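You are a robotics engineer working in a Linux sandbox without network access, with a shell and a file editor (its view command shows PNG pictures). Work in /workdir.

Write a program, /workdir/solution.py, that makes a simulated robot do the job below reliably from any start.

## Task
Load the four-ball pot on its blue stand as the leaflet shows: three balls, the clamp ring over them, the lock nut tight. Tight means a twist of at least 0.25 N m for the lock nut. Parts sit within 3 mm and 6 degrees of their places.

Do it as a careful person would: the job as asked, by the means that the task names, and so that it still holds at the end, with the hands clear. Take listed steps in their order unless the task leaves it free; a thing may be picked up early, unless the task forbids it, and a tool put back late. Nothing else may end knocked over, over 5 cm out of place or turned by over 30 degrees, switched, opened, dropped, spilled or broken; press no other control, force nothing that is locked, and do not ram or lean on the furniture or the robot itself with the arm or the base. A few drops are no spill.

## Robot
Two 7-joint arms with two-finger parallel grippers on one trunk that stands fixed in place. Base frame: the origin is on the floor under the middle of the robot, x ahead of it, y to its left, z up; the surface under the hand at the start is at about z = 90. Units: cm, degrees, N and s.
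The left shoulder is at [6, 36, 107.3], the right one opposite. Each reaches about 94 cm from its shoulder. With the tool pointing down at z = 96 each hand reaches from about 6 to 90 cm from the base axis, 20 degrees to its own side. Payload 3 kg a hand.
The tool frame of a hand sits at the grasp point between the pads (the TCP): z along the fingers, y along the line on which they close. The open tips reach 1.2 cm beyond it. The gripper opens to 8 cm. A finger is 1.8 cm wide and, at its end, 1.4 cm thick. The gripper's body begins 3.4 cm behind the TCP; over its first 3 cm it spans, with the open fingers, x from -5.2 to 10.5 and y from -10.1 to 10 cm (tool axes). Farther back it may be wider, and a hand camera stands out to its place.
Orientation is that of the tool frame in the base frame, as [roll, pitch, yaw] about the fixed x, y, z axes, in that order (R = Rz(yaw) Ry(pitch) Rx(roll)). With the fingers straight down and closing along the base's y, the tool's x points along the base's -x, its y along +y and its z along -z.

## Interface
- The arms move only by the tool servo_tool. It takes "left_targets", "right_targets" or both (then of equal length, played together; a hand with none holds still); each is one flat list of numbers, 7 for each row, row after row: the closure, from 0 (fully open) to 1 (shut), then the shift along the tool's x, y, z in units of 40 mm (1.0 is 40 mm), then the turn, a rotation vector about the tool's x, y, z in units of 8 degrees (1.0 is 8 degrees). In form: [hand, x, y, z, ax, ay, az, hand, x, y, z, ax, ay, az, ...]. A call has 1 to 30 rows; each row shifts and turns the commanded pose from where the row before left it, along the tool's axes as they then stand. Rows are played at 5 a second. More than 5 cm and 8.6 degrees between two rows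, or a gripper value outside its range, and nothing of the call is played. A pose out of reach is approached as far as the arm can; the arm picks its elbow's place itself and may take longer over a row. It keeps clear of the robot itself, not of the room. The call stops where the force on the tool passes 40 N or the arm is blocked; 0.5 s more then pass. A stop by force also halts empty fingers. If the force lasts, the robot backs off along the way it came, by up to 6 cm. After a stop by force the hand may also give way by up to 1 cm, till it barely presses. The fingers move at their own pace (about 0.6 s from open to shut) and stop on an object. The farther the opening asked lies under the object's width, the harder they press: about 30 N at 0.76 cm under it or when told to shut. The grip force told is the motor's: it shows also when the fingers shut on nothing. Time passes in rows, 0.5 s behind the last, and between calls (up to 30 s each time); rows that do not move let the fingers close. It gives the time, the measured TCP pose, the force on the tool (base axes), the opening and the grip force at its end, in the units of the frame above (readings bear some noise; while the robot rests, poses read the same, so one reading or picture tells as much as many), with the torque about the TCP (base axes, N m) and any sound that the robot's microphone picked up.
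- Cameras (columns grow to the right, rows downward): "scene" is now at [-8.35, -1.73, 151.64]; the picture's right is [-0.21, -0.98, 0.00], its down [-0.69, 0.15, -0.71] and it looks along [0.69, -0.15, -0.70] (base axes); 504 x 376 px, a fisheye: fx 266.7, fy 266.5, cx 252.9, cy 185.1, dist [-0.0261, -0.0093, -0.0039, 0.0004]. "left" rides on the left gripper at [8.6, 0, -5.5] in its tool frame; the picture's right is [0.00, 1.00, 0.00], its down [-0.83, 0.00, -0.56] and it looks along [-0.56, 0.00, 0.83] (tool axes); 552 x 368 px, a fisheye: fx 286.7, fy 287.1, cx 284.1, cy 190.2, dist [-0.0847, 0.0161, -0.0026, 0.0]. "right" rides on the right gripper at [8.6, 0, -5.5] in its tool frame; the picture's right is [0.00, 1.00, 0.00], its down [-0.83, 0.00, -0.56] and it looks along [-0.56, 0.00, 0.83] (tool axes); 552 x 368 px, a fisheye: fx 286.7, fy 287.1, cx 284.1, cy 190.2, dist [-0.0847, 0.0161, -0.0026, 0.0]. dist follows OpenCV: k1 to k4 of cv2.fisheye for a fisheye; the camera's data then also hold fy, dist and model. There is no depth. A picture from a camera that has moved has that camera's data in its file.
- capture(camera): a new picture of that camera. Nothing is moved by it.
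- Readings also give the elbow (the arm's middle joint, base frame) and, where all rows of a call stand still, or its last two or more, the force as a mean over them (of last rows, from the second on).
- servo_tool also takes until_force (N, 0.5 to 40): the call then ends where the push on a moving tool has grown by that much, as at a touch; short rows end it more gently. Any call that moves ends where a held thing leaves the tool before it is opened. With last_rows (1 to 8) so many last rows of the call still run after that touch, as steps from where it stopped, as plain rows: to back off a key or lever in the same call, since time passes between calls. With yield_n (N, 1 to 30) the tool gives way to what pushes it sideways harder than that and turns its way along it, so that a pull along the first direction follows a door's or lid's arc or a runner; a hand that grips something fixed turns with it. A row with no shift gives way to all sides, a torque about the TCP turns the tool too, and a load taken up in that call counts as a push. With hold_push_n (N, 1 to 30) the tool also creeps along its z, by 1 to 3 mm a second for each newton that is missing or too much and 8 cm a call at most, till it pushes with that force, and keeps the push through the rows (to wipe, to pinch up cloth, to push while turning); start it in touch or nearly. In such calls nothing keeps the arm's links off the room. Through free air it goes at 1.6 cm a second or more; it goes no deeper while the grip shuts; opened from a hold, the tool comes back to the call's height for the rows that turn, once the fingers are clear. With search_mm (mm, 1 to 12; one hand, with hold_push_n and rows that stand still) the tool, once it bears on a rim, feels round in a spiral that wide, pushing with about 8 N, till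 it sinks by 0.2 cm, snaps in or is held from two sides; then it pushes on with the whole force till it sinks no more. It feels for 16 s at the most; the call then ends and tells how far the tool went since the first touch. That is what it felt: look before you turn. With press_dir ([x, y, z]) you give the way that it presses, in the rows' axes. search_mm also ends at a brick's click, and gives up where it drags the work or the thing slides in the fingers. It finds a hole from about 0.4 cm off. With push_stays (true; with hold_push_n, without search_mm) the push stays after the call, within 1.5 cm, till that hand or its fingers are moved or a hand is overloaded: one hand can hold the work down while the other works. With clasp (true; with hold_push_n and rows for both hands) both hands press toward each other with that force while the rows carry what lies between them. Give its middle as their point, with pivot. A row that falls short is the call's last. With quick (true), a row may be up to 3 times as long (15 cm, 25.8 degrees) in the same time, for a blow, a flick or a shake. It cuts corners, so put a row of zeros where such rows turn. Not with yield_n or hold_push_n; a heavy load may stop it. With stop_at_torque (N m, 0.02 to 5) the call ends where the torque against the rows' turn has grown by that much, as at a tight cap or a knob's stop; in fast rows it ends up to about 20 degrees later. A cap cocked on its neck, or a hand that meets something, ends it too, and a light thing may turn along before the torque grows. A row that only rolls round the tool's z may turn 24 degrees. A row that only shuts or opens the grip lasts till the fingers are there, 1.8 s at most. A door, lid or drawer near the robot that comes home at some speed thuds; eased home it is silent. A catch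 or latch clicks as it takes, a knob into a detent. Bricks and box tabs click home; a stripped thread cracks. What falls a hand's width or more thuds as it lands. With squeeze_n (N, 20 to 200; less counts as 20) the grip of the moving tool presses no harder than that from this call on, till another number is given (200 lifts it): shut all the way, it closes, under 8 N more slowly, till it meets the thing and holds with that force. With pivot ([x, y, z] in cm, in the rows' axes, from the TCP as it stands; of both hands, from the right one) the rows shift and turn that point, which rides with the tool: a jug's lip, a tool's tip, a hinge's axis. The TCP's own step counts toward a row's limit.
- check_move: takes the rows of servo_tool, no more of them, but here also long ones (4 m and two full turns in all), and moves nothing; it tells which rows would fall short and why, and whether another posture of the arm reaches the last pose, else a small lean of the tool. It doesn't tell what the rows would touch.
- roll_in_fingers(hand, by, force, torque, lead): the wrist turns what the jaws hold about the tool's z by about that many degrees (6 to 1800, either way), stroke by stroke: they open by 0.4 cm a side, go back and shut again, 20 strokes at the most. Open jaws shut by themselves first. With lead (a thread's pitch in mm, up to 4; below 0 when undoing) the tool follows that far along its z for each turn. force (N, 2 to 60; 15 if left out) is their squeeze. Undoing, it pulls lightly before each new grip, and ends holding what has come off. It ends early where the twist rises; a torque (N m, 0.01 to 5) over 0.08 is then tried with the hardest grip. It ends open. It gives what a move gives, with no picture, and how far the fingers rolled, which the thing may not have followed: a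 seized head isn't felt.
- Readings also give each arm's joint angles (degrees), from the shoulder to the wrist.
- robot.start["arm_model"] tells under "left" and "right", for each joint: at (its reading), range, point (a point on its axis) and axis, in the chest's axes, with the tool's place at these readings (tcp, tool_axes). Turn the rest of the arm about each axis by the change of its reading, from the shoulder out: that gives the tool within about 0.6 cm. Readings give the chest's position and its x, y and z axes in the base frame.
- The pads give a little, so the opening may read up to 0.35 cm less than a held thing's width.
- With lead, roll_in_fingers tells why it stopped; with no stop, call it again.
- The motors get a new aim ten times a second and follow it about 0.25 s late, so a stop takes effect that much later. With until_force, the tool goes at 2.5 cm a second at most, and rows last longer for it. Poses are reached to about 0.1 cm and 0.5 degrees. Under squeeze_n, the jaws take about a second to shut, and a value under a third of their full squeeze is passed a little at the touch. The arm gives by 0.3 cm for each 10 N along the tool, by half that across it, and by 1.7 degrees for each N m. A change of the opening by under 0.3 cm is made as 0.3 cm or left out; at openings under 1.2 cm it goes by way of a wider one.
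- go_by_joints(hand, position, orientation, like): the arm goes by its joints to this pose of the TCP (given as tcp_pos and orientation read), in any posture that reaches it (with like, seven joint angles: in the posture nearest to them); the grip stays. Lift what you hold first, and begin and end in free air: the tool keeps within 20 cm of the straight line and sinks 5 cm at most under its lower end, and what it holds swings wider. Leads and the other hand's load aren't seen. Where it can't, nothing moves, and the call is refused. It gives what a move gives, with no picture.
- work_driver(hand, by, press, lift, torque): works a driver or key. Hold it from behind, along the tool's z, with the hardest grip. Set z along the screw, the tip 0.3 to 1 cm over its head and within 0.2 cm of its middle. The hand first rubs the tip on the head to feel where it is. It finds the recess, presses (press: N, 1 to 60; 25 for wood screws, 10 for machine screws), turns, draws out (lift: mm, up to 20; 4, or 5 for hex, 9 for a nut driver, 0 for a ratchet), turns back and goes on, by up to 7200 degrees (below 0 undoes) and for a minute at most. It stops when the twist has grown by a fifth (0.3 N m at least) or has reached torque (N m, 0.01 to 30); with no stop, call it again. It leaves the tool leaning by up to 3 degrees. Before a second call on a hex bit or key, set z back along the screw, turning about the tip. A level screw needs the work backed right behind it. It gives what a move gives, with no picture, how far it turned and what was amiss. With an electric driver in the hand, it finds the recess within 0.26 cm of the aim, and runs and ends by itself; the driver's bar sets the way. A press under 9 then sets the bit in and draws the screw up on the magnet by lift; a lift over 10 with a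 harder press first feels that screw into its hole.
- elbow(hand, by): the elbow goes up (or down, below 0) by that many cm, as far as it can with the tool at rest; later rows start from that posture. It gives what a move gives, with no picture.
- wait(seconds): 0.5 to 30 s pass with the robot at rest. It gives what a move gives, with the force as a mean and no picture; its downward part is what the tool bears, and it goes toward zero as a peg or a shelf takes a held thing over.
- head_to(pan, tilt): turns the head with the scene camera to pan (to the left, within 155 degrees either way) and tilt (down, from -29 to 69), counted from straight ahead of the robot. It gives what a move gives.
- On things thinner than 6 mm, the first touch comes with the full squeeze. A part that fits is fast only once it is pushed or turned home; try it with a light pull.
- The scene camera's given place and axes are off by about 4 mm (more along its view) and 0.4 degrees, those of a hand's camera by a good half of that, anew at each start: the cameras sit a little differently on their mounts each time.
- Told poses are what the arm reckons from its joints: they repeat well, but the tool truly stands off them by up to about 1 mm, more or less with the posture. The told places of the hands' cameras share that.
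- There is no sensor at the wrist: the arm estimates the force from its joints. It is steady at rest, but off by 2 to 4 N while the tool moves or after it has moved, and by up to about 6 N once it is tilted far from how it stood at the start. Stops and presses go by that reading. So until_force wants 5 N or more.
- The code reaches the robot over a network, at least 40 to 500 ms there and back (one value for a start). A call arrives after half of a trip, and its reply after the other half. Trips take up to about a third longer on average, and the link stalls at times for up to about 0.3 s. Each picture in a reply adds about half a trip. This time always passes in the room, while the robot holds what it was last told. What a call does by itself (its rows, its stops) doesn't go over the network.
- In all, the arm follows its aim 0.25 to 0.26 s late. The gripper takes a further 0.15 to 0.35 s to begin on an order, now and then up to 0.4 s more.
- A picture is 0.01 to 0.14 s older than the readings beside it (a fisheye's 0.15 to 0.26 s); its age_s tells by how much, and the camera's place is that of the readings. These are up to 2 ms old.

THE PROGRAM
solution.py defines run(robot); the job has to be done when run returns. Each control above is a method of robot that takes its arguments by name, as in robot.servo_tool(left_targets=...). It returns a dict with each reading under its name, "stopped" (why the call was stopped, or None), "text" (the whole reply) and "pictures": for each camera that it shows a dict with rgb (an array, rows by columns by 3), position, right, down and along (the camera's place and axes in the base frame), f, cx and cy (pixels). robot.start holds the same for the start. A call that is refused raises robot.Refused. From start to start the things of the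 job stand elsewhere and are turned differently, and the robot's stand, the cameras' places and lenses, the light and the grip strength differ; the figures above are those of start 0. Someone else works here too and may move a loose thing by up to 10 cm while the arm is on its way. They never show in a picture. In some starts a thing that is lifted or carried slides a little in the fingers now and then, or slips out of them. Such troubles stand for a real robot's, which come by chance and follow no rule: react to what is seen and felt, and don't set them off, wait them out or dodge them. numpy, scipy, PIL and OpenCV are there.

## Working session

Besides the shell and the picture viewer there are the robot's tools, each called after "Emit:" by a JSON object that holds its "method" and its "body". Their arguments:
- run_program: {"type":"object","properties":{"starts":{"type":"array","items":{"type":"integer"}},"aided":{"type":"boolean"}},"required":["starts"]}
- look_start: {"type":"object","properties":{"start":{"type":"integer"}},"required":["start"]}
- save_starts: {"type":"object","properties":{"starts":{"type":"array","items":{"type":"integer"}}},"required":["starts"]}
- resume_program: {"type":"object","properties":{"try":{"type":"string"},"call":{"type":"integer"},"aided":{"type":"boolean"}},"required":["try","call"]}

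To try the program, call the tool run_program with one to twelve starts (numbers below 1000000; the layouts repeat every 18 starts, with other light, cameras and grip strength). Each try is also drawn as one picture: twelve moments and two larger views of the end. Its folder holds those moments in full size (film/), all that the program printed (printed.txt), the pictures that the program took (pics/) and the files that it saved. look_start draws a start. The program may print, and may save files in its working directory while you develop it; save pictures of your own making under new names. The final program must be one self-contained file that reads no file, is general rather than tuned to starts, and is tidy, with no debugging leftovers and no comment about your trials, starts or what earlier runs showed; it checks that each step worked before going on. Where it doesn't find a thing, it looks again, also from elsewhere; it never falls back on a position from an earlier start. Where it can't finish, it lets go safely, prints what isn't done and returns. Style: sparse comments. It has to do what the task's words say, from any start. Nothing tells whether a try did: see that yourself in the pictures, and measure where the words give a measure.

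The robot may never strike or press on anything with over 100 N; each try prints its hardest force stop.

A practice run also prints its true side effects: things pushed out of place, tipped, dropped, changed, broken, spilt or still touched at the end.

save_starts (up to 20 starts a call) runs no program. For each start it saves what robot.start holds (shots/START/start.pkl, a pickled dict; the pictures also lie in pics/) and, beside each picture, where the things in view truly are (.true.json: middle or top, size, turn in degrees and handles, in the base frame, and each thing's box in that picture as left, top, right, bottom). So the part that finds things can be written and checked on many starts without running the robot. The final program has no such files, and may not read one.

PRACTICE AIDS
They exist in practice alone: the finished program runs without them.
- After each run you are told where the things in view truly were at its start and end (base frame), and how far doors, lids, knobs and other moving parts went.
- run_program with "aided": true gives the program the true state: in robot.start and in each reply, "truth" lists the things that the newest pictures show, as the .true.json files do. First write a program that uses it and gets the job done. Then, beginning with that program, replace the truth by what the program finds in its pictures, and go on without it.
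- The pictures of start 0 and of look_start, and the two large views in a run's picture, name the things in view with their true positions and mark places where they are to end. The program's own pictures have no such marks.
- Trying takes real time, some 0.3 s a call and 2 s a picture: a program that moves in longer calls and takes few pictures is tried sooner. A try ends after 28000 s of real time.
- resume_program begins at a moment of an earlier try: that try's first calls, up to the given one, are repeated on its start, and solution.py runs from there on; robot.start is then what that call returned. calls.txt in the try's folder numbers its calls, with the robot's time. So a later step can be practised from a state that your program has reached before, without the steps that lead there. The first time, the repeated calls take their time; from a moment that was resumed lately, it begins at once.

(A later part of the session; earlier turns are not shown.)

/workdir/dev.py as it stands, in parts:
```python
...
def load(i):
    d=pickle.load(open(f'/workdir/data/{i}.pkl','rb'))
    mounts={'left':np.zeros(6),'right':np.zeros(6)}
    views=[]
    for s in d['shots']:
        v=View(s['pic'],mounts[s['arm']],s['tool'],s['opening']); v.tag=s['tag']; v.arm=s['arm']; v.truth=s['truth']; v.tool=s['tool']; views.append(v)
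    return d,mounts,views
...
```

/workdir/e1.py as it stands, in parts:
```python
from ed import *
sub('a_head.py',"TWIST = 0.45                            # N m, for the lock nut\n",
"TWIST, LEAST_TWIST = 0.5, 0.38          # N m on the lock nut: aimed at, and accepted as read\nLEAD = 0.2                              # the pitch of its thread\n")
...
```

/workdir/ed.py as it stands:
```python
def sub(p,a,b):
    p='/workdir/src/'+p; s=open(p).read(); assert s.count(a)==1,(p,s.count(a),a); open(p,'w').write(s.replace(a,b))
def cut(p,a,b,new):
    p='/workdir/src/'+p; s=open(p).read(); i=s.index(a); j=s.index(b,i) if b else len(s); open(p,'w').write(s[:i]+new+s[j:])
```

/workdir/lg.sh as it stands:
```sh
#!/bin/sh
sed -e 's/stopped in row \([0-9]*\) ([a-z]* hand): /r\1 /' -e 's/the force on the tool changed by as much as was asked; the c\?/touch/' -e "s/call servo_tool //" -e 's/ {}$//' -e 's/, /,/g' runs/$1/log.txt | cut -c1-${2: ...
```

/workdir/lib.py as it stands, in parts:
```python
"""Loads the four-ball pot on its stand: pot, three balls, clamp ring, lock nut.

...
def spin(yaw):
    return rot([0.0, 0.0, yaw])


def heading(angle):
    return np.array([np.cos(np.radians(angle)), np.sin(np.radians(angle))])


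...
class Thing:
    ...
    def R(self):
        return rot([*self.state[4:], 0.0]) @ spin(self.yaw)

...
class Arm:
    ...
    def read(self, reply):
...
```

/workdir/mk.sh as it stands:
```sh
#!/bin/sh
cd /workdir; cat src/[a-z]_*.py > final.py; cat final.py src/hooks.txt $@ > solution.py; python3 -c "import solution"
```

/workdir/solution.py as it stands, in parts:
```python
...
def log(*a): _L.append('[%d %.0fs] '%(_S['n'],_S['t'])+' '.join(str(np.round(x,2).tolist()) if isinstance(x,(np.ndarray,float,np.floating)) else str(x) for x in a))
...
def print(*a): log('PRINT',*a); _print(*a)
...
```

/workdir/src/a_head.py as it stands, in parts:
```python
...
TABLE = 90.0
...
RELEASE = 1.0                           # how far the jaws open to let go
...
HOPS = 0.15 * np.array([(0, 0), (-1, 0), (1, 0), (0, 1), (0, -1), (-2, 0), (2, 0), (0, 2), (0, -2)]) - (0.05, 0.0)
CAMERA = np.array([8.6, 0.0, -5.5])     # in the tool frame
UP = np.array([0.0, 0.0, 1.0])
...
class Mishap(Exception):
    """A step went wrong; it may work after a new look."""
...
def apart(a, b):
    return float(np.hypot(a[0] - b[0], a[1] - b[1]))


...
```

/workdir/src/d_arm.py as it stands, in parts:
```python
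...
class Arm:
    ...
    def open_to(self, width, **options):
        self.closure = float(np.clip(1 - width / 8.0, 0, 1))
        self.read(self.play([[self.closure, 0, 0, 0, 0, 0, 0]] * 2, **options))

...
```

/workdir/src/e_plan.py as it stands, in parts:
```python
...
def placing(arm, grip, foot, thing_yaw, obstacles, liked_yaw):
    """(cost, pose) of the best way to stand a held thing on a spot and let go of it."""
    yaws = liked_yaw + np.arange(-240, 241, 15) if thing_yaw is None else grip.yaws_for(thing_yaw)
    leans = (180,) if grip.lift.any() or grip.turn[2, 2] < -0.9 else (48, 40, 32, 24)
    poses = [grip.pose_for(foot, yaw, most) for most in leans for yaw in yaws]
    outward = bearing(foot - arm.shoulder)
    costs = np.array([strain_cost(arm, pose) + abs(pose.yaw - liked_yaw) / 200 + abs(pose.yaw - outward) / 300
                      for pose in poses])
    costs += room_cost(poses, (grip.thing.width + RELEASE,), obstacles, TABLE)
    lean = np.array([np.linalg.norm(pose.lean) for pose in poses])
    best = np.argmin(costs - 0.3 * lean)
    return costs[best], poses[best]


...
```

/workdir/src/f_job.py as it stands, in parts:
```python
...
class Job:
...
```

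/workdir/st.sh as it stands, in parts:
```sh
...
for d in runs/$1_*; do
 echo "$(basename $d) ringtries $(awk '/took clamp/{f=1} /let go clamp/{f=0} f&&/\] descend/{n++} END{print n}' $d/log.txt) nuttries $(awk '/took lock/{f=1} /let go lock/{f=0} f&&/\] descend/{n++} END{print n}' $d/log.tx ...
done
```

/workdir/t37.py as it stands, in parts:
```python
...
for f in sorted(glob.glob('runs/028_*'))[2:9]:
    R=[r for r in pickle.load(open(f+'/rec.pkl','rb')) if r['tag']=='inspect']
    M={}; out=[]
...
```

```bash
cd /workdir && cat > t38.py <<'EOF'
import re,glob,numpy as np,sys,json
from lib import *
for f in sorted(sum([glob.glob('runs/%s_*'%a) for a in sys.argv[1:]],[])):
    L=open(f+'/log.txt').read().split('\n'); on=False
    for l in L:
        if 'took clamp' in l: on=True; T=[]; arm=l.split()[5]; off=json.loads(l[l.index('offset')+7:])
        elif on and '] descend' in l:
            p=json.loads(re.search(r'descend (\[.*?\])',l)[1]); left=float(re.search(r'left (\S+)',l)[1]); e=json.loads(re.search(r'err (\[.*?\])',l)[1]); T.append((p,left,e))
        elif on and 'let go clamp' in l:
            yaw=float(l.split()[-1]); on=False; R=spin(-yaw)[:2,:2]; t0=np.array(T[0][0][:2])+spin(yaw)[:2,:2]@[0.05,0]
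            c=np.array([round(t0[0]/5)*5,round((t0[1]+1)/5)*5-1])
            print(f[7:8],f[-3:],arm[0],'yaw%4.0f'%yaw,'off %5.2f'%off[0],'aim-true',(R@(t0-c)).round(2),' '.join('(%.2f %.2f)%s'%(*(R@(np.array(p[:2])+e-t0)),'+' if left<.85 else '') for p,left,e in T))
        elif 'PRINT' in l: on=False
EOF
python3 t38.py 028 030
```

```text
8 100 r yaw  45 off  0.08 aim-true [0.01 0.03] (0.02 0.03)+
8 101 l yaw -22 off  0.01 aim-true [-0.05  0.05] (0.03 0.09)+
8 102 r yaw  23 off  0.04 aim-true [ 0.1  -0.06] (-0.02 0.01)+
8 103 l yaw  -7 off -0.05 aim-true [0.01 0.12] (-0.06 0.07) (-0.20 0.04) (0.05 -0.03)+
8 104 l yaw -37 off -0.03 aim-true [-0.08  0.02] (-0.01 0.04)+
8 105 l yaw -22 off -0.04 aim-true [-0.15  0.01] (-0.02 -0.03)+
8 106 r yaw  38 off  0.03 aim-true [ 0.03 -0.03] (0.03 0.04)+
8 107 l yaw  -8 off  0.06 aim-true [0.08 0.09] (-0.07 -0.02) (-0.14 0.03)+
8 109 l yaw -15 off -0.19 aim-true [-0.2   0.03] (0.04 -0.04) (-0.23 0.04) (0.13 -0.01)+
8 110 l yaw -30 off -0.02 aim-true [-0.   -0.17] (-0.03 0.00) (-0.18 0.02) (0.17 0.02)+
8 111 l yaw  -7 off -0.09 aim-true [-0.16  0.12] (-0.11 -0.03)+
0 108 l yaw -22 off  0.02 aim-true [0.18 0.06] (-0.03 0.02)+
0 112 r yaw  30 off  0.35 aim-true [-0.03  0.2 ] (-0.01 -0.02) (-0.14 -0.03) (0.16 -0.02) (0.02 0.13) (0.04 -0.18) (-0.38 -0.07) (0.29 -0.03)+
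0 113 l yaw -23 off -0.06 aim-true [-0.1  -0.18] (0.01 0.04) (-0.21 -0.04) (0.14 0.05)+
0 114 l yaw -15 off -0.17 aim-true [-1.3 -0.3] (-0.03 0.06)+
0 114 r yaw  38 off -0.00 aim-true [0.1  0.06] (-0.02 -0.06)+
0 115 l yaw  -8 off -0.08 aim-true [-0.23  0.16] (-0.01 0.01) (-0.16 0.02) (0.14 -0.10)+
0 116 l yaw -23 off  0.02 aim-true [-0.01 -0.16] (0.02 0.04)+
0 117 l yaw -15 off  0.06 aim-true [0.03 0.04] (-0.09 0.02) (-0.19 -0.02) (0.14 -0.00)+
0 118 r yaw  45 off -0.08 aim-true [-0.04  0.06] (-0.01 0.06)+
0 119 l yaw -23 off -0.06 aim-true [-0.17  0.16] (-0.05 -0.02) (-0.24 -0.06) (0.04 -0.01)+
0 120 r yaw  23 off  0.01 aim-true [ 0.11 -0.15] (-0.07 -0.01)+
0 121 l yaw  -7 off -0.01 aim-true [-0.06 -0.08] (-0.01 0.05)+
0 122 l yaw -38 off -0.15 aim-true [-0.18 -0.09] (-0.08 -0.01) (-0.15 0.06) (0.13 -0.00)+
```

```bash
cd /workdir && cat > t39.py <<'EOF'
import re,glob,numpy as np,sys,json,pickle
from lib import *
for f in sorted(sum([glob.glob('runs/%s_*'%a) for a in sys.argv[1:]],[])):
    L=open(f+'/log.txt').read().split('\n'); st=0
    R=[r for r in pickle.load(open(f+'/rec.pkl','rb')) if r['tag']=='inspect']
    for l in L:
        if 'took lock' in l: st=1; arm=l.split()[5]; off=json.loads(l[l.index('offset')+7:])
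        elif st==1 and '] descend' in l: e=np.array(json.loads(re.search(r'err (\[.*?\])',l)[1]))
        elif st==1 and 'let go lock' in l: yaw=float(l.split()[-1]); st=2; own=np.array(json.loads(re.search(r'nut (\[.*?\])',l)[1])[:2])
        elif st==2 and 'seen lock' in l:
            n=int(l[1:].split()[0]); r=[r for r in R if r['views'][-1]['n']==n][0]; T={t['name']:t for v in r['views'] for t in v['truth']}
            pot=np.array(T['ball pot']['centre'][:2])-4.85*heading(T['ball pot']['yaw']); nut=np.array(T['lock nut']['centre'][:2]); Q=spin(-yaw)[:2,:2]
            print(f[7:8],f[-3:],arm[0],'yaw%4.0f'%yaw,'off %5.2f'%off[0],'track',(Q@e).round(2),'nut-pot',(Q@(nut-pot)).round(2),'tilt',T['lock nut']['tilt']); st=0
EOF
python3 t39.py 028 030; ./lg.sh 030_start112 170 | grep -E "seen|clamp" | grep -v survey | head -16
```

```text
8 100 l yaw -22 off -0.09 track [0.1  0.08] nut-pot [-0.02  0.05] tilt 0
8 101 r yaw  60 off  0.23 track [ 0.03 -0.01] nut-pot [-0.04 -0.02] tilt 0
8 102 r yaw   7 off -0.02 track [ 0.05 -0.05] nut-pot [-0.01  0.05] tilt 0
8 103 r yaw  30 off  0.03 track [ 0.02 -0.01] nut-pot [-0.02 -0.04] tilt 0
8 104 r yaw  15 off  0.01 track [0.03 0.  ] nut-pot [ 0.08 -0.07] tilt 0
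8 105 r yaw  30 off -0.04 track [ 0.04 -0.05] nut-pot [-0.06  0.09] tilt 0
8 106 r yaw  15 off -0.01 track [0.03 0.02] nut-pot [-0.08  0.07] tilt 0
8 107 l yaw -30 off -0.00 track [-0.02 -0.09] nut-pot [-0.03  0.04] tilt 0
8 109 l yaw  -7 off  0.02 track [0.07 0.02] nut-pot [-0.01  0.05] tilt 0
8 110 l yaw -38 off -0.12 track [0.14 0.12] nut-pot [-0.03  0.04] tilt 0
8 111 r yaw   8 off -0.01 track [ 0.06 -0.04] nut-pot [-0.02 -0.05] tilt 0
0 108 r yaw  30 off  0.02 track [-0.01 -0.04] nut-pot [0.03 0.04] tilt 0
0 112 l yaw -38 off  0.10 track [0.01 0.02] nut-pot [-0.03  0.04] tilt 0
0 113 r yaw  15 off -0.04 track [0.03 0.02] nut-pot [ 0.07 -0.07] tilt 0
0 114 r yaw -38 off  0.00 track [-0.   -0.06] nut-pot [-0.04  0.03] tilt 0
0 115 l yaw  15 off -0.11 track [ 0.07 -0.05] nut-pot [0.01 0.05] tilt 0
0 116 r yaw   7 off  0.05 track [-0.   -0.02] nut-pot [-0.01 -0.05] tilt 0
0 117 r yaw  38 off  0.13 track [0.07 0.07] nut-pot [-0.03 -0.04] tilt 0
0 118 l yaw -23 off  0.01 track [0.08 0.12] nut-pot [ 0.1  -0.01] tilt 0
0 119 r yaw  45 off  0.07 track [ 0.01 -0.02] nut-pot [-0.04 -0.04] tilt 0
0 120 r yaw  15 off -0.01 track [0.04 0.11] nut-pot [-0.01 -0.05] tilt 0
0 121 r yaw  30 off  0.08 track [0.01 0.01] nut-pot [-0.04 -0.03] tilt 0
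0 122 r yaw  15 off -0.05 track [-0.12 -0.07] nut-pot [-0.48 -0.23] tilt 12
0 122 r yaw  38 off  0.00 track [ 0.16 -0.04] nut-pot [0.03 0.04] tilt 0
[84 152s] PRINT While seating the pot: the pot is no longer where it was seen.
[144 267s] seen pot d [-0.01,-0.03,0.02] [-89.36,-0.02,-0.21] sup 0.79 TRUE-own [-0.18,-0.0,-0.02] yaw -90.0 tilt 0
[165 303s] seen pot d [0.01,-0.0,0.01] [-89.48,-0.04,-0.31] sup 0.63 TRUE-own [-0.18,-0.03,-0.01] yaw -90.0 tilt 0
[186 338s] seen pot d [0.0,-0.01,0.03] [-89.32,0.06,0.09] sup 0.76 TRUE-own [-0.2,-0.02,-0.02] yaw -90.0 tilt 0
[207 377s] seen pot d [-0.03,-0.01,0.04] [-89.33,0.29,0.37] sup 0.72 TRUE-own [-0.17,-0.02,-0.02] yaw -90.0 tilt 0
[215 393s] lie clamp ring near [78.7,-1.9,91.0] -> [78.62,-1.82,91.37] yaw 4 tilt 1 sup 0.74 TRUE-own [0.08,-0.08,-0.37] yaw -128.0 tilt 0
[222 407s] seen pot d [-0.34,0.02,0.04] [-89.11,-0.11,0.13] sup 0.67 TRUE-own [0.12,-0.06,-0.05] yaw -90.0 tilt 0
[227 414s] confirm clamp ring [78.61,-1.82,90.0,4.42] -> [78.85,-1.71,90.0,4.42] sup 0.42 TRUE [78.7,-1.9,91.0] yaw -128.0 tilt 0 z [90.0,92.1]
[231 418s] confirm clamp ring [78.85,-1.71,90.0,4.42] -> [78.87,-1.59,90.0,4.42] sup 0.62 TRUE [78.7,-1.9,91.0] yaw -128.0 tilt 0 z [90.0,92.1]
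[234 422s] took clamp ring right [78.84,-1.69,92.02] yaw 29.9 lean [4.09,-7.11] op 3.57 offset [0.35,0.0,1.99]
[255 455s] let go clamp ring [70.08,9.24,94.09,4.32,-0.05,0.09] yaw 29.8
[272 487s] seen clamp ring d [-0.02,0.02,0.05] [-82.23,-0.29,0.06] sup 0.57 TRUE-own [-0.12,-0.01,-0.1] yaw -129.0 tilt 0
[296 522s] seen lock nut d [-0.06,0.04,0.07] [-98.67,0.24,0.69] sup 0.67 TRUE-own [-0.09,-0.01,-0.02] yaw 43.0 tilt 0
[314 640s] seen lock nut d [0.04,-0.04,0.01] [-97.58,0.23,0.04] sup 0.76 TRUE-own [-0.08,-0.04,-0.06] yaw 29.0 tilt 0
```

```bash
cd /workdir && cat > e6.py <<'EOF'
from ed import *
cut('a_head.py',"HOPS = ","CAMERA =",'''HOPS = (0.05, 0.0) + 0.15 * np.array([  # where a part is tried round its aim; x is away from the camera
    (0, 0), (1, 0), (-1, 0), (0, 1), (0, -1), (2, 0), (-2, 0), (1, 1), (1, -1), (-1, 1), (-1, -1), (3, 0), (-3, 0)])
''')
sub('e_plan.py',"(grip.thing.width + RELEASE,), obstacles, TABLE)","(grip.thing.width + RELEASE,), obstacles, TABLE - 0.2)")
EOF
python3 e6.py
cat > src/x_force.txt <<'EOF'
_n={'bind':1,'home':2,'put':1}
_screw=Arm.screw
def _s(a,angle,**k):
    if angle>0 and _n['bind']:
        _n['bind']=0; r=dict(_screw(a,400,**k)); r['stopped']='forced'; _n['tw']=1; return r
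    return _screw(a,angle,**k)
Arm.screw=_s
_tt=Arm.try_twist
def _t(a):
    if _n.get('tw'): _n['tw']=0; a.open_to(0.0); return 0.6
    return _tt(a)
Arm.try_twist=_t
_go=Job.go
def _g(j,a,goal):
    if goal is a.home and j.rolled==0 and not _n['bind'] and _n['home'] and apart(a.pose.p,goal.p)>5:
        _n['home']=0; raise Mishap('forced')
    return _go(j,a,goal)
Job.go=_g
EOF
./mk.sh src/x_force.txt
```

```text
(no output)
```

Emit:
{"method": "run_program", "body": {"starts": [117,112], "aided": true}}

```text
start 117: the program ran to its end; ended at 859 s after 437 calls; force stops 0; side effects: none; picture: runs/031_start117/film.png
truly, at the start (base frame, cm): ball pot middle [52.6, -26.5, 91.8], turned 82.0 degrees; test ball middle [69.1, -4.7, 91.8], turned 52.0 degrees; test ball middle [65.9, -14.8, 91.8], turned 170.0 degrees; test ball middle [77.2, -18.4, 90.6], turned -88.0 degrees; clamp ring middle [66.6, 22.1, 91.0], turned 172.0 degrees; lock nut middle [82.0, -37.6, 91.0], turned -3.0 degrees; ball rest middle [59.0, 13.0, 91.0], turned -90.0 degrees; filter funnel middle [66.8, -49.5, 93.7], turned -90.0 degrees; yellow membrane cassette middle [57.6, -51.5, 90.5], turned -90.0 degrees; filter funnel middle [66.4, -57.0, 93.7], turned -90.0 degrees; blue membrane cassette middle [57.0, -58.0, 90.5], turned -90.0 degrees; filter funnel middle [66.0, -64.5, 93.7], turned -90.0 degrees; red membrane cassette middle [58.2, -64.5, 90.5], turned -90.0 degrees; four-ball pot leaflet middle [90.7, -6.9, 103.3], turned -94.0 degrees
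truly, at the end (base frame, cm): ball pot middle [65.0, -10.9, 93.0], turned -91.0 degrees; clamp ring middle [65.1, -6.0, 94.7], turned 166.0 degrees; lock nut middle [65.1, -6.0, 95.2], turned 46.0 degrees; computer mouse middle [43.0, 62.8, 91.9], turned -95.0 degrees; yellow membrane cassette middle [57.6, -51.5, 90.5], turned -90.0 degrees; blue membrane cassette middle [57.0, -58.0, 90.5], turned -90.0 degrees; filter funnel middle [66.8, -49.5, 93.7], turned -90.0 degrees; red membrane cassette middle [58.2, -64.5, 90.5], turned -90.0 degrees; filter funnel middle [66.4, -57.0, 93.7], turned -90.0 degrees; filter funnel middle [66.0, -64.5, 93.7], turned -90.0 degrees
While seating the pot: the pot has slipped out of the fingers.
While fitting the clamp ring: the clamp ring is no longer where it was seen.
While setting the lock nut on: the lock nut has bound before it is down.
The lock nut bears 0.77 N m.
Done.

start 112: the program ran to its end; ended at 751 s after 318 calls; force stops 0; side effects: none; picture: runs/031_start112/film.png
truly, at the start (base frame, cm): ball pot middle [71.9, -18.3, 91.8], turned -121.0 degrees; test ball middle [67.8, 25.4, 90.6], turned -96.0 degrees; test ball middle [72.8, 15.4, 90.6], turned -27.0 degrees; test ball middle [84.6, 4.1, 90.6], turned -57.0 degrees; clamp ring middle [78.7, -1.9, 91.0], turned -128.0 degrees; lock nut middle [59.1, -4.6, 91.0], turned 45.0 degrees; filter funnel middle [71.8, -34.5, 93.7], turned -90.0 degrees; yellow membrane cassette middle [62.6, -36.5, 90.5], turned -90.0 degrees; filter funnel middle [71.4, -42.0, 93.7], turned -90.0 degrees; blue membrane cassette middle [62.0, -43.0, 90.5], turned -90.0 degrees; ball rest middle [71.7, 29.5, 91.0], turned -96.0 degrees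; filter funnel middle [71.0, -49.5, 93.7], turned -90.0 degrees; red membrane cassette middle [63.2, -49.5, 90.5], turned -90.0 degrees; four-ball pot leaflet middle [97.8, -0.5, 103.3], turned -91.0 degrees
truly, at the end (base frame, cm): ball pot middle [70.0, 4.2, 93.0], turned -91.0 degrees; test ball middle [70.5, 8.4, 93.8], turned -98.0 degrees; test ball middle [69.3, 8.9, 93.8], turned -51.0 degrees; clamp ring middle [70.1, 9.0, 94.7], turned -128.0 degrees; lock nut middle [70.1, 9.0, 95.2], turned -106.0 degrees; blue membrane cassette middle [62.0, -43.0, 90.5], turned -90.0 degrees; yellow membrane cassette middle [62.6, -36.5, 90.5], turned -90.0 degrees; red membrane cassette middle [63.2, -49.5, 90.5], turned -90.0 degrees; filter funnel middle [71.0, -49.5, 93.7], turned -90.0 degrees; filter funnel middle [71.4, -42.0, 93.7], turned -90.0 degrees; filter funnel middle [71.8, -34.5, 93.7], turned -90.0 degrees; computer mouse middle [48.0, 77.8, 91.9], turned -95.0 degrees
While setting the lock nut on: the lock nut has bound before it is down.
The lock nut bears 0.67 N m.
Done.
```

```bash
cd /workdir && ./lg.sh 031_start117 150 | grep -E "took ball|let go ball"; for s in 117 112; do ./lg.sh 031_start$s 150 | grep -A40 "'by': 400" | grep -vE "survey|confirm|descend|until_f|lie " | cut -c1-150; done
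```

```text
[47 81s] took ball right [65.72,-15.29,92.56] yaw 105.0 lean [-0.27,0.24] op 1.12 offset [-0.42,-0.0,0.72]
[49 88s] let go ball [51.3,-10.07,90.12,0.0,0.0,0.0] yaw 104.9
[141 246s] took ball right [51.46,-10.14,91.51] yaw 30.3 lean [-0.2,0.35] op 1.12 offset [-0.02,-0.0,0.87]
[143 251s] let go ball [64.37,-6.23,94.68,0.0,0.0,0.0] yaw 30.3
[162 280s] took ball right [77.24,-18.43,91.43] yaw -0.1 lean [-0.01,-8.0] op 1.12 offset [0.01,0.0,0.8]
[164 286s] let go ball [64.37,-5.79,94.7,0.0,0.0,0.0] yaw -0.1
[184 320s] took ball left [69.16,-4.49,92.82] yaw -164.99 lean [2.06,-7.32] op 1.12 offset [-0.44,0.0,0.93]
[186 324s] let go ball [65.17,-5.42,94.58,0.0,0.0,0.0] yaw -165.4
[345 592s]   call roll_in_fingers {'hand': 'right','by': 400,'lead': 2.0,'force': 15,'torque': 0.5} stopped:  [65.09,-6.1,96.37] F [-1.8,0.1,-0.6] M [
[348 597s] PRINT While setting the lock nut on: the lock nut has bound before it is down.
[353 640s]   call roll_in_fingers {'hand': 'right','by': -720,'lead': -2.0,'force': 40} stopped: it has come off its thread and is still held [64.9,-6
[355 647s] let go lock nut [51.37,-6.01,89.97,104.9,0.22,0.18] yaw 173.8
[359 655s]   call go_by_joints {'hand': 'right','position': [38.0,-44.0,118.0],'orientation': [180.0,0.0,180.0],'like': [0.8,-10.2,-1.0,111.4,-0.2,78.
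[393 703s] seen clamp ring d [-0.17,-0.05,0.02] [-98.72,0.05,-0.42] sup 0.56 TRUE-own [0.03,0.11,-0.07] yaw 170.0 tilt 0
[405 716s] took lock nut right [51.6,-6.02,91.7] yaw 29.9 lean [0.04,0.14] op 5.51 offset [0.06,-0.0,1.7]
[408 726s] let go lock nut [65.0,-6.05,94.78,4.58,-0.1,0.17] yaw 30.0
[417 737s] seen lock nut d [-0.18,-0.03,-0.01] [-96.43,0.07,1.63] sup 0.71 TRUE-own [0.0,0.08,0.06] yaw 64.0 tilt 0
[421 796s]   call roll_in_fingers {'hand': 'right','by': 720,'lead': 2.0,'force': 15,'torque': 0.5} stopped:  [65.09,-6.12,96.18] F [-1.7,-0.6,-1.1] M
[422 834s]   call roll_in_fingers {'hand': 'right','by': 720,'lead': 2.0,'force': 15,'torque': 0.5} stopped: the twist at the wrist rose to the torque
[435 853s] seen lock nut d [0.05,-0.11,0.0] [-81.91,-0.53,0.02] sup 0.63 TRUE-own [0.0,0.15,-0.05] yaw 46.0 tilt 0
[435 853s] PRINT The lock nut bears 0.77 N m.
[437 859s] PRINT Done.
[437 859s] end cpu 68.38 yaw guess off 24.38
[223 418s]   call roll_in_fingers {'hand': 'left','by': 400,'lead': 2.0,'force': 15,'torque': 0.5} stopped:  [70.02,9.12,96.18] F [-1.2,-1.4,1.5] M [0
[226 422s] PRINT While setting the lock nut on: the lock nut has bound before it is down.
[231 497s]   call roll_in_fingers {'hand': 'left','by': -720,'lead': -2.0,'force': 40} stopped:  [70.02,9.18,96.77] F [-1.2,-0.2,1.5] M [-0.17,-0.15,-
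[232 520s]   call roll_in_fingers {'hand': 'left','by': -720,'lead': -2.0,'force': 40} stopped: it has come off its thread and is still held [70.04,9.
[234 526s] let go lock nut [56.06,8.01,90.37,90.0,0.09,0.04] yaw 25.2
[238 534s]   call go_by_joints {'hand': 'left','position': [38.0,44.0,118.0],'orientation': [180.0,0.0,180.0],'like': [3.3,-13.6,4.0,109.6,0.9,84.0,7.
[273 591s] seen clamp ring d [-0.01,-0.03,0.06] [-97.34,0.06,-0.39] sup 0.56 TRUE-own [-0.14,-0.04,-0.11] yaw -126.0 tilt 0
[285 605s] took lock nut left [56.16,7.84,91.61] yaw -29.8 lean [0.0,-0.0] op 5.49 offset [-0.04,-0.0,1.61]
[288 614s] let go lock nut [70.22,9.07,94.8,-1.14,-0.0,-0.0] yaw -29.8
[297 626s] seen lock nut d [-0.04,0.09,0.03] [-82.57,0.47,0.66] sup 0.76 TRUE-own [-0.13,-0.06,0.02] yaw -87.0 tilt 0
[301 683s]   call roll_in_fingers {'hand': 'left','by': 720,'lead': 2.0,'force': 15,'torque': 0.5} stopped:  [70.02,9.21,96.17] F [-1.0,-2.1,0.6] M [0
[302 722s]   call roll_in_fingers {'hand': 'left','by': 720,'lead': 2.0,'force': 15,'torque': 0.5} stopped: the twist at the wrist rose to the torque 
[316 746s] seen lock nut d [0.06,0.07,0.02] [-80.99,0.19,0.16] sup 0.67 TRUE-own [-0.12,-0.14,-0.07] yaw -106.0 tilt 0
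[316 746s] PRINT The lock nut bears 0.67 N m.
[318 750s] PRINT Done.
[318 750s] end cpu 45.84 yaw guess off 18.86
```

```bash
cd /workdir && ./mk.sh && cp final.py solution.py && wc -l solution.py && sed -n 1,420p solution.py
```

```text
1459 solution.py
"""Loads the four-ball pot on its stand: pot, three balls, clamp ring, lock nut.

Lengths are in cm and angles in degrees. Parts are found by colour and measured by fitting
their edges to the pictures of the hand cameras, which are calibrated on the stand.
"""
from contextlib import suppress
from itertools import islice, product

import cv2
import numpy as np
from scipy import ndimage
from scipy.optimize import least_squares
from scipy.spatial.transform import Rotation

TABLE = 90.0
BALL = 0.635                            # radius
PLATE = 1.2                             # height of the stand's plate
WELL, RIM = 2.0, 3.6                    # the pot's floor and top, over its foot
RING_HOME = 2.5                         # the clamp ring's foot over the pot's
NUT_HOME = 3.0                          # the tight nut's foot over the pot's
TWIST, LEAST_TWIST = 0.5, 0.38          # N m on the lock nut: aimed at, and accepted as read
LEAD = 0.2                              # the pitch of its thread
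TIP = 1.2                               # the finger tips' reach beyond the TCP
HOVER = 5.5                             # the hand's height over a grasp while it takes a last look
RELEASE = 1.0                           # how far the jaws open to let go
TOPPLED = 40.0                          # a tilt beyond which a part doesn't count as standing
HOPS = (0.05, 0.0) + 0.15 * np.array([  # where a part is tried round its aim; x is away from the camera
    (0, 0), (1, 0), (-1, 0), (0, 1), (0, -1), (2, 0), (-2, 0), (1, 1), (1, -1), (-1, 1), (-1, -1), (3, 0), (-3, 0)])
CAMERA = np.array([8.6, 0.0, -5.5])     # in the tool frame
UP = np.array([0.0, 0.0, 1.0])
MOVES = np.diag([3.0, 3.0, 1.0, 20.0, 6.0, 6.0])  # likely changes of x, y, z, yaw and tilt
FLIP = np.diag([-1.0, 1.0, -1.0])       # the tool's axes with the fingers straight down


class Mishap(Exception):
    """A step went wrong; it may work after a new look."""


def rot(vector):
    return Rotation.from_rotvec(vector, degrees=True).as_matrix()


def spin(yaw):
    return rot([0.0, 0.0, yaw])


def heading(angle):
    return np.array([np.cos(np.radians(angle)), np.sin(np.radians(angle))])


def bearing(v):
    return np.degrees(np.arctan2(v[1], v[0]))


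def wrap(angle):
    return (angle + 180.0) % 360.0 - 180.0


def apart(a, b):
    return float(np.hypot(a[0] - b[0], a[1] - b[1]))


def at(xy, z):
    return np.array([xy[0], xy[1], z], float)


def unit(v):
    return v / (np.linalg.norm(v, axis=-1, keepdims=True) + 1e-12)


# ---------------------------------------------------------------- pictures

def sample(image, uv):
    """Bilinear values of an image at pixel positions of any shape."""
    flat = np.asarray(uv, np.float32).reshape(-1, 2)
    padded = np.pad(flat, ((0, -len(flat) % 1024), (0, 0))).reshape(-1, 1024, 2)
    out = cv2.remap(image, padded, None, cv2.INTER_LINEAR, borderMode=cv2.BORDER_REPLICATE)
    return out.reshape(-1, *image.shape[2:])[:len(flat)].reshape(uv.shape[:-1] + image.shape[2:])


def box(lo, hi, counts=(2, 2, 2)):
    axes = [np.linspace(a, b, n) for a, b, n in zip(lo, hi, counts)]
    return np.stack(np.meshgrid(*axes, indexing='ij'), -1).reshape(-1, 3)


class View:
    """A fisheye picture. `mount` is the camera's calibration (shift, turn), shared by its pictures."""

    def __init__(self, picture, mount, tool, opening):
        self.mount = mount
        self.told_place = np.array(picture['position'], float)
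        u, _, vt = np.linalg.svd(np.array([picture[k] for k in ('right', 'down', 'along')], float).T)
        self.told_axes = u @ vt
        self.f = np.array([picture['f'], picture.get('fy', picture['f'])])
        self.centre = np.array([picture['cx'], picture['cy']])
        self.dist = np.array(picture['dist'], float)
        self.rgb = np.ascontiguousarray(picture['rgb'][..., :3])
        self.valid = self.free_pixels(tool, opening)
        colour = self.rgb.astype(np.float32)
        colour = cv2.GaussianBlur(colour / self.bench_colour(colour), (0, 0), 0.6)
        red, green, blue = cv2.split(colour)
        self.grey = np.minimum(colour.mean(2), 1.3)
        self.shade = np.log(self.grey + 0.05) / 5
        self.blue = blue - red
        self.gold = (red + green) / 2 - blue
        self.vivid = np.clip(np.ptp(colour, axis=2) / (self.grey + 0.1) / 0.3 - 1, 0, 1)
        self.cues = self.colour_cues()

    @property
    def place(self):
        return self.told_place + self.told_axes @ self.mount[:3]

    @property
    def axes(self):
        return self.told_axes @ rot(self.mount[3:])

    def bend(self, angle):
        return angle * (1 + angle ** 2 * np.polyval(self.dist[::-1], angle ** 2))

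    def project(self, points):
        q = (np.asarray(points, float) - self.place) @ self.axes
        r = np.hypot(q[..., 0], q[..., 1]) + 1e-12
        angle = np.minimum(np.arctan2(r, q[..., 2]), 1.5)
        return q[..., :2] * (self.bend(angle) / r)[..., None] * self.f + self.centre

    def ray(self, uv):
        m = (np.asarray(uv, float) - self.centre) / self.f
        d = np.hypot(m[..., 0], m[..., 1]) + 1e-12
        angles = np.linspace(0, 1.5, 400)
        angle = np.interp(d, self.bend(angles), angles)
        q = np.concatenate([m * (np.sin(angle) / d)[..., None], np.cos(angle)[..., None]], -1)
        return q @ self.axes.T

    def on_level(self, uv, z):
        ray = self.ray(uv)
        return self.place + ray * ((z - self.place[2]) / np.minimum(ray[..., 2], -1e-3))[..., None]

    def sees(self, uv):
        h, w = self.valid.shape
        u, v = np.round(uv[..., 0]).astype(int), np.round(uv[..., 1]).astype(int)
        return self.valid[np.clip(v, 0, h - 1), np.clip(u, 0, w - 1)]

    def free_pixels(self, tool, opening):
        """Pixels inside the lens's circle that the camera's own hand doesn't cover."""
        dark = cv2.blur(self.rgb.max(2), (5, 5)) < 12
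        labels, _ = ndimage.label(dark)
        corners = labels[[0, 0, -1, -1], [0, -1, 0, -1]]
        hidden = cv2.dilate(np.isin(labels, corners[corners > 0]).astype(np.uint8), np.ones((13, 13), np.uint8))
        hidden[:2] = hidden[-2:] = hidden[:, :2] = hidden[:, -2:] = 1
        half = opening / 2
        blocks = [((-3.0, y, -6.0), (2.0, y + 3.0, -3.4)) for y in np.arange(-10.5, 10, 3.0)]
        for side in (-1, 1):
            blocks.append(((-1.0, side * half, -1.2), (1.0, side * (half + 1.6), 1.2)))
            blocks.append(((-1.3, side * (half + 0.6), -3.6), (1.3, side * (half + 3.0), -0.6)))
        return (hidden == 0) & self.uncovered([tool[0] + box(lo, hi, (2, 5, 2)) @ tool[1].T for lo, hi in blocks], 3)

    def colour_cues(self):
        """How much each pixel looks like each kind of surface, about 0 to 1."""
        tint = cv2.GaussianBlur(self.gold / (self.grey + 0.1), (0, 0), 0.8)
        blue, brass = np.clip(-tint / 0.2 - 0.7, 0, 1), np.clip(tint / 0.2 - 1, 0, 1)
        plain = (1 - blue) * (1 - brass)
        black = np.clip((0.45 - self.grey) / 0.2, 0, 1) * plain
        busy = self.texture()[0]
        return dict(blue=blue, brass=brass, black=black, busy=busy, steel=busy * plain,
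                    cream=np.clip(tint / 0.1, -0.7, 1.5) * plain)

    def texture(self, shown=1.0):
        """Edges of any kind, and speckle: edges in all directions at once, as on a chrome ball."""
        dx, dy = np.array(np.gradient(np.log(self.grey + 0.1))) * shown / 0.06
        xx, xy, yy = (cv2.GaussianBlur(m.astype(np.float32), (0, 0), 2.0) for m in (dx * dx, dx * dy, dy * dy))
        least = np.maximum((xx + yy) / 2 - np.hypot((xx - yy) / 2, xy), 0)
        return np.minimum(np.sqrt(xx + yy), 1.0), np.minimum(np.sqrt(least), 2.0)

    def uncovered(self, hulls, margin=2):
        """Pixels that show none of the given convex solids."""
        covered = np.zeros(self.rgb.shape[:2], np.uint8)
        for points in hulls:
            points = points[(points - self.place) @ self.axes[:, 2] > 1.0]
            if len(points):
                cv2.fillConvexPoly(covered, cv2.convexHull(self.project(points).round().astype(np.int32)), 1)
        return cv2.dilate(covered, np.ones((2 * margin + 1,) * 2, np.uint8)) == 0

    def bench_colour(self, colour):
        uv = np.stack(np.meshgrid(np.arange(0, colour.shape[1], 4), np.arange(0, colour.shape[0], 4)), -1)
        spot = self.on_level(uv, TABLE)
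        bench = self.sees(uv) & (abs(spot[..., 0] - 57) < 22) & (abs(spot[..., 1]) < 48)
        values = colour[::4, ::4][bench if bench.sum() > 200 else self.sees(uv)]
        level = values.mean(1)
        return np.median(values[level >= np.percentile(level, 35)], axis=0) + 1


# ---------------------------------------------------------------- things

def circle(radius, height, centre=(0.0, 0.0), count=48):
    """Edge points as rows of place, tangent and outward direction."""
    angle = np.linspace(0, 2 * np.pi, count, endpoint=False)
    out = np.stack([np.cos(angle), np.sin(angle), 0 * angle], 1)
    return np.stack([at(centre, height) + radius * out, np.cross(UP, out), out], 1)


def line(a, b, out, count=10):
    points = np.linspace(a, b, count)
    return np.stack([points, 0 * points + unit(points[-1] - points[0]), 0 * points + out], 1)


def facing(edge, eye, least=0.0):
    return np.einsum('ij,ij->i', unit((eye - edge[:, 0])[:, :2]), edge[:, 2, :2]) > least


def near_side(edge, eye, least=0.0):
    return edge[facing(edge, eye, least)]


def far_side(edge, eye, least=0.0):
    return edge[~facing(edge, eye, least)]


def rod_sides(start, end, radius, height, eye):
    side = unit(np.cross([1.0, 0.0, 0.0], eye - height * UP))
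    return np.concatenate([line([start, 0, height] + s * radius, [end, 0, height] + s * radius, s, 8)
                           for s in (side, -side)])


class Thing:
    """A rigid thing, with `p` in its foot.

    width: between the jaws; hold: the TCP's height over the foot; deck: the height of a flat top.
    discs: (x, y, inner radius, outer radius, top); slabs: (from x, to x, half width, top).
    patterns(points): (cue, its height, where the cue is high, where it is low).
    edges(eye): (edge points, channel, 1 where the channel is higher inside, -1 where lower, 0 for either).
    """
    discs = slabs = ()
    deck = approach = 0.0
    moves = MOVES[:2]
    yaws = (0.0,)

    def __init__(self, p, yaw=0.0, tilt=(0.0, 0.0), likeness=0.0):
        self.state = np.array([*p, yaw, *tilt], float)
        self.likeness, self.support = likeness, 0.0

    @property
    def p(self):
        return self.state[:3]

    @property
    def yaw(self):
        return self.state[3]

    @property
    def tilt(self):
        return float(np.linalg.norm(self.state[4:]))

    @property
    def middle(self):
        return self.to_base(self.height / 2 * UP)

    @property
    def R(self):
        return rot([*self.state[4:], 0.0]) @ spin(self.yaw)

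    def to_base(self, points):
        return np.asarray(points, float) @ self.R.T + self.p

    def to_own(self, points):
        return (points - self.p) @ self.R

    def columns(self, points):
        """For each solid: the level distance of points from it, their height over its top, and that top."""
        x, y, z = np.moveaxis(self.to_own(points), -1, 0)
        for cx, cy, inner, outer, top in self.discs:
            r = np.hypot(x - cx, y - cy)
            yield (np.maximum(r - outer, inner - r) if inner else r - outer), z - top, top
        for start, end, half, top in self.slabs:
            yield np.maximum(np.maximum(start - x, x - end), abs(y) - half), z - top, top

    def beside(self, points):
        return np.min([level for level, _, _ in self.columns(points)], 0)

    def gap(self, points, floor=0.0):
        """The distance of points from those solids that rise above the floor."""
        return np.min([np.max([level, over, -over - top], 0) + 99.0 * (self.p[2] + top < floor + 0.05)
                       for level, over, top in self.columns(points)], 0)

    def outer_points(self):
        discs = [circle(r, z, (x, y), 16)[:, 0] for x, y, _, outer, top in self.discs[:1]
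                 for r, z in ((outer / 2, 0.0), (outer, 0.0), (outer, top))]
        slabs = [box((start, -half, 0.7), (end, half, 0.7), (9, 2, 1)) for start, end, half, _ in self.slabs]
        return np.concatenate(discs + slabs)

    def lowest(self):
        return self.to_base(self.outer_points())[:, 2].min()

    def tilted(self, tilt):
        """A copy at another tilt, with its middle in the same place."""
        other = type(self)(self.p, self.yaw, tilt)
        other.state[:3] += self.middle - other.middle
        return other

    def hulls(self):
        """Convex solids that hide what lies behind them and can't carry a ball."""
        discs = [np.concatenate([circle(outer, z, (x, y), 16)[:, 0] for z in (0.0, top)])
                 for x, y, inner, outer, top in self.discs if not inner]
        slabs = [box((start, -half, 0.7), (end, half, top), (4, 2, 2)) for start, end, half, top in self.slabs]
        return [self.to_base(points) for points in discs + ([] if self.deck else slabs)]

    def masks(self, points):
        gap = self.beside(points)
        return gap < -0.1, (gap > 0.5) & (gap < 1.6)


class Stand(Thing):
    name, deck = 'stand', PLATE
    moves, yaws = MOVES[[0, 1, 3]], range(-180, 180, 5)
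    pins, screws = ((7.0, -0.92), (7.0, 0.92)), ((-6.2, 0.0), (10.7, 0.0))
    discs = ((0, 0, 2.88, 3.5, 1.8), *((*pin, 0, 0.42, 3.85) for pin in pins), *((*s, 0, 0.48, 0.7) for s in screws))
    slabs = ((-5.0, 9.5, 4.5, PLATE), (-7.2, 11.7, 1.25, 0.4))

    def patterns(self, points):
        inside, around = self.masks(points)
        seat = abs(np.linalg.norm(points - self.p, axis=-1) - 3.2) < 0.3
        return [('blue', PLATE, inside & ~seat, around | seat)]

    def edges(self, eye):
        def sides(inset, z):
            return np.concatenate(
                [line([-4.4, s * (4.5 - inset), z], [8.9, s * (4.5 - inset), z], [0, s, 0], 20) for s in (-1, 1)] +
                [line([x, s * 1.9, z], [x, s * 4.0, z], [np.sign(x), 0, 0], 6)
                 for s in (-1, 1) for x in (inset - 5.0, 9.5 - inset)])
        return ([(near_side(sides(0.1, 0.0), eye), 'blue', 1), (far_side(sides(0.03, 1.13), eye), 'grey', -1),
                 (circle(3.5, 1.8), 'grey', 1), (circle(2.88, 1.6, count=24), 'grey', -1)] +
                [(circle(0.38, 3.85, pin, 10), 'grey', 1) for pin in self.pins] +
                [(circle(0.46, 0.7, screw, 10), 'grey', 1) for screw in self.screws])


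class Leaflet(Thing):
    """A tent of card; `p` is the middle of its front edge."""
    name = 'leaflet'
    moves, yaws = MOVES[[0, 3]], range(-30, 31, 2)
    slabs = ((-0.3, 19.5, 23.5, 26.5),)

    def hulls(self):
        profile = ((-0.3, 0), (4.5, 13), (9.5, 26.5), (19.5, 0))
        return [self.to_base([[x, y + dy, z] for x, z in profile for dy in (0, 6)]) for y in np.arange(-24, 24, 6)]

    def gap(self, points, floor=0.0):
        x, y, z = np.moveaxis(self.to_own(points), -1, 0)
        return np.max([0.34 * z - 0.94 * (x + 0.5), abs(y) - 23.5, x - 19.5, z - 27.0], 0)

    def patterns(self, points):
        x, y, _ = np.moveaxis(self.to_own(points), -1, 0)
        inside = (x > 0.4) & (x < 2.5) & (abs(y) < 21)
        return [('cream', 0.0, inside, (abs(x) < 2.5) & (abs(y) < 24) & ~inside),
                ('busy', 0.0, (abs(x - 0.4) < 0.6) & (abs(y) < 21), (abs(x + 1) < 2) & (abs(y) < 25) & (x < -1))]

    def edges(self, eye):
        return [(line([0.4, -20, 0], [0.4, 20, 0], [-1, 0, 0], 50), 'grey', 1)]


class Rest(Thing):
    name, deck = 'ball rest', 1.0
    moves, yaws = MOVES[[0, 1, 3]], range(-90, 90, 5)
    tees = ((-4.0, 0.0), (0.0, 0.0), (4.0, 0.0))
    discs = tuple((*tee, 0, 0.55, 2.0) for tee in tees)
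    slabs = ((-6.25, 6.25, 2.0, 1.0),)

    def patterns(self, points):
        gap = self.beside(points)
        return [('cream', 1.0, *self.masks(points)), ('busy', 1.0, abs(gap) < 0.25, abs(abs(gap) - 1.0) < 0.2)]

    def edges(self, eye):
        sides = [line([-5.8, 2 * s, 1], [5.8, 2 * s, 1], [0, s, 0], 16) for s in (-1, 1)]
        ends = [line([6.25 * s, -1.6, 1], [6.25 * s, 1.6, 1], [s, 0, 0], 8) for s in (-1, 1)]
        return [(np.concatenate(sides + ends), 'grey', 1)]


class Pot(Thing):
    """Held by its neck with the jaws in line with the handle, whose weight then can't swing it."""
    name, width, height, hold = 'pot', 4.5, RIM, 3.5
    approach, slack = 2.7, 1.1
    tilts = list(product((0, -12, 12, -24, 24), repeat=2))
    moves, yaws = MOVES[[0, 1, 3]], range(-180, 180, 4)
    discs = ((0, 0, 0, 2.8, 2.1), (0, 0, 0, 2.25, 3.6))
    slabs = ((2.7, 8.5, 0.5, 1.9), (8.5, 12.5, 0.68, 2.1))

    def patterns(self, points):
        inside, around = self.masks(points)
        grip = self.to_own(points)[..., 0] > 8.5
        return [('steel', 2.2, inside & ~grip, around & ~grip), ('black', 1.4, inside & grip, around & grip)]

    def edges(self, eye):
        rim = circle(2.24, 3.55)
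        return [(near_side(circle(1.92, 3.6), eye), 'grey', -1), (far_side(circle(1.85, 3.55), eye), 'grey', -1),
                (near_side(rim, eye, 0.3), 'grey', 1), (far_side(rim, eye), 'grey', 0),
                (near_side(circle(2.7, 2.1), eye, 0.3), 'grey', -1),
                (near_side(circle(2.82, 2.0), eye, 0.3), 'grey', 1),
                (rod_sides(4.5, 8.0, 0.44, 1.35, eye), 'grey', 0), (rod_sides(8.8, 12.2, 0.66, 1.35, eye), 'grey', -1)]


class Tube(Thing):
    """A short tube with a narrow bore in its top and a wide mouth in its foot."""
    height = 2.1
    tilts = [tilt * heading(way) for tilt, count in ((0, 1), (22, 6), (45, 12), (68, 15), (90, 16))
             for way in np.arange(count) * 360 / count]

    def patterns(self, points):
        return [(self.colour, 1.2, *self.masks(points))]

    def edges(self, eye):
        radius, foot, top = self.width / 2 - 0.03, eye[2] < 0, eye[2] > self.height
        ends = [(far_side if shown else near_side)(circle(radius, z), eye)
                for z, shown in ((0, foot), (self.height, top))]
        spread = np.degrees(np.arccos(radius / max(apart(eye, (0, 0)), radius)))
        sides = [at(heading(bearing(eye) + turn), 0.0) for turn in (spread, -spread) if spread > 60]
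        outline = np.concatenate(ends + [line(radius * s + 0.3 * UP, radius * s + 1.8 * UP, s, 6) for s in sides])
        holes = [(circle(r, z, count=24), 'shade', -1)
                 for r, z, shown in ((self.mouth, 0, foot), (self.bore, self.height, top)) if shown]
        return [(outline, *self.contrast)] + holes

    def mouth_seen(self, views, z):
        """Over 0 where the end at this height shows the rim of the mouth, under 0 where it is plain."""
```

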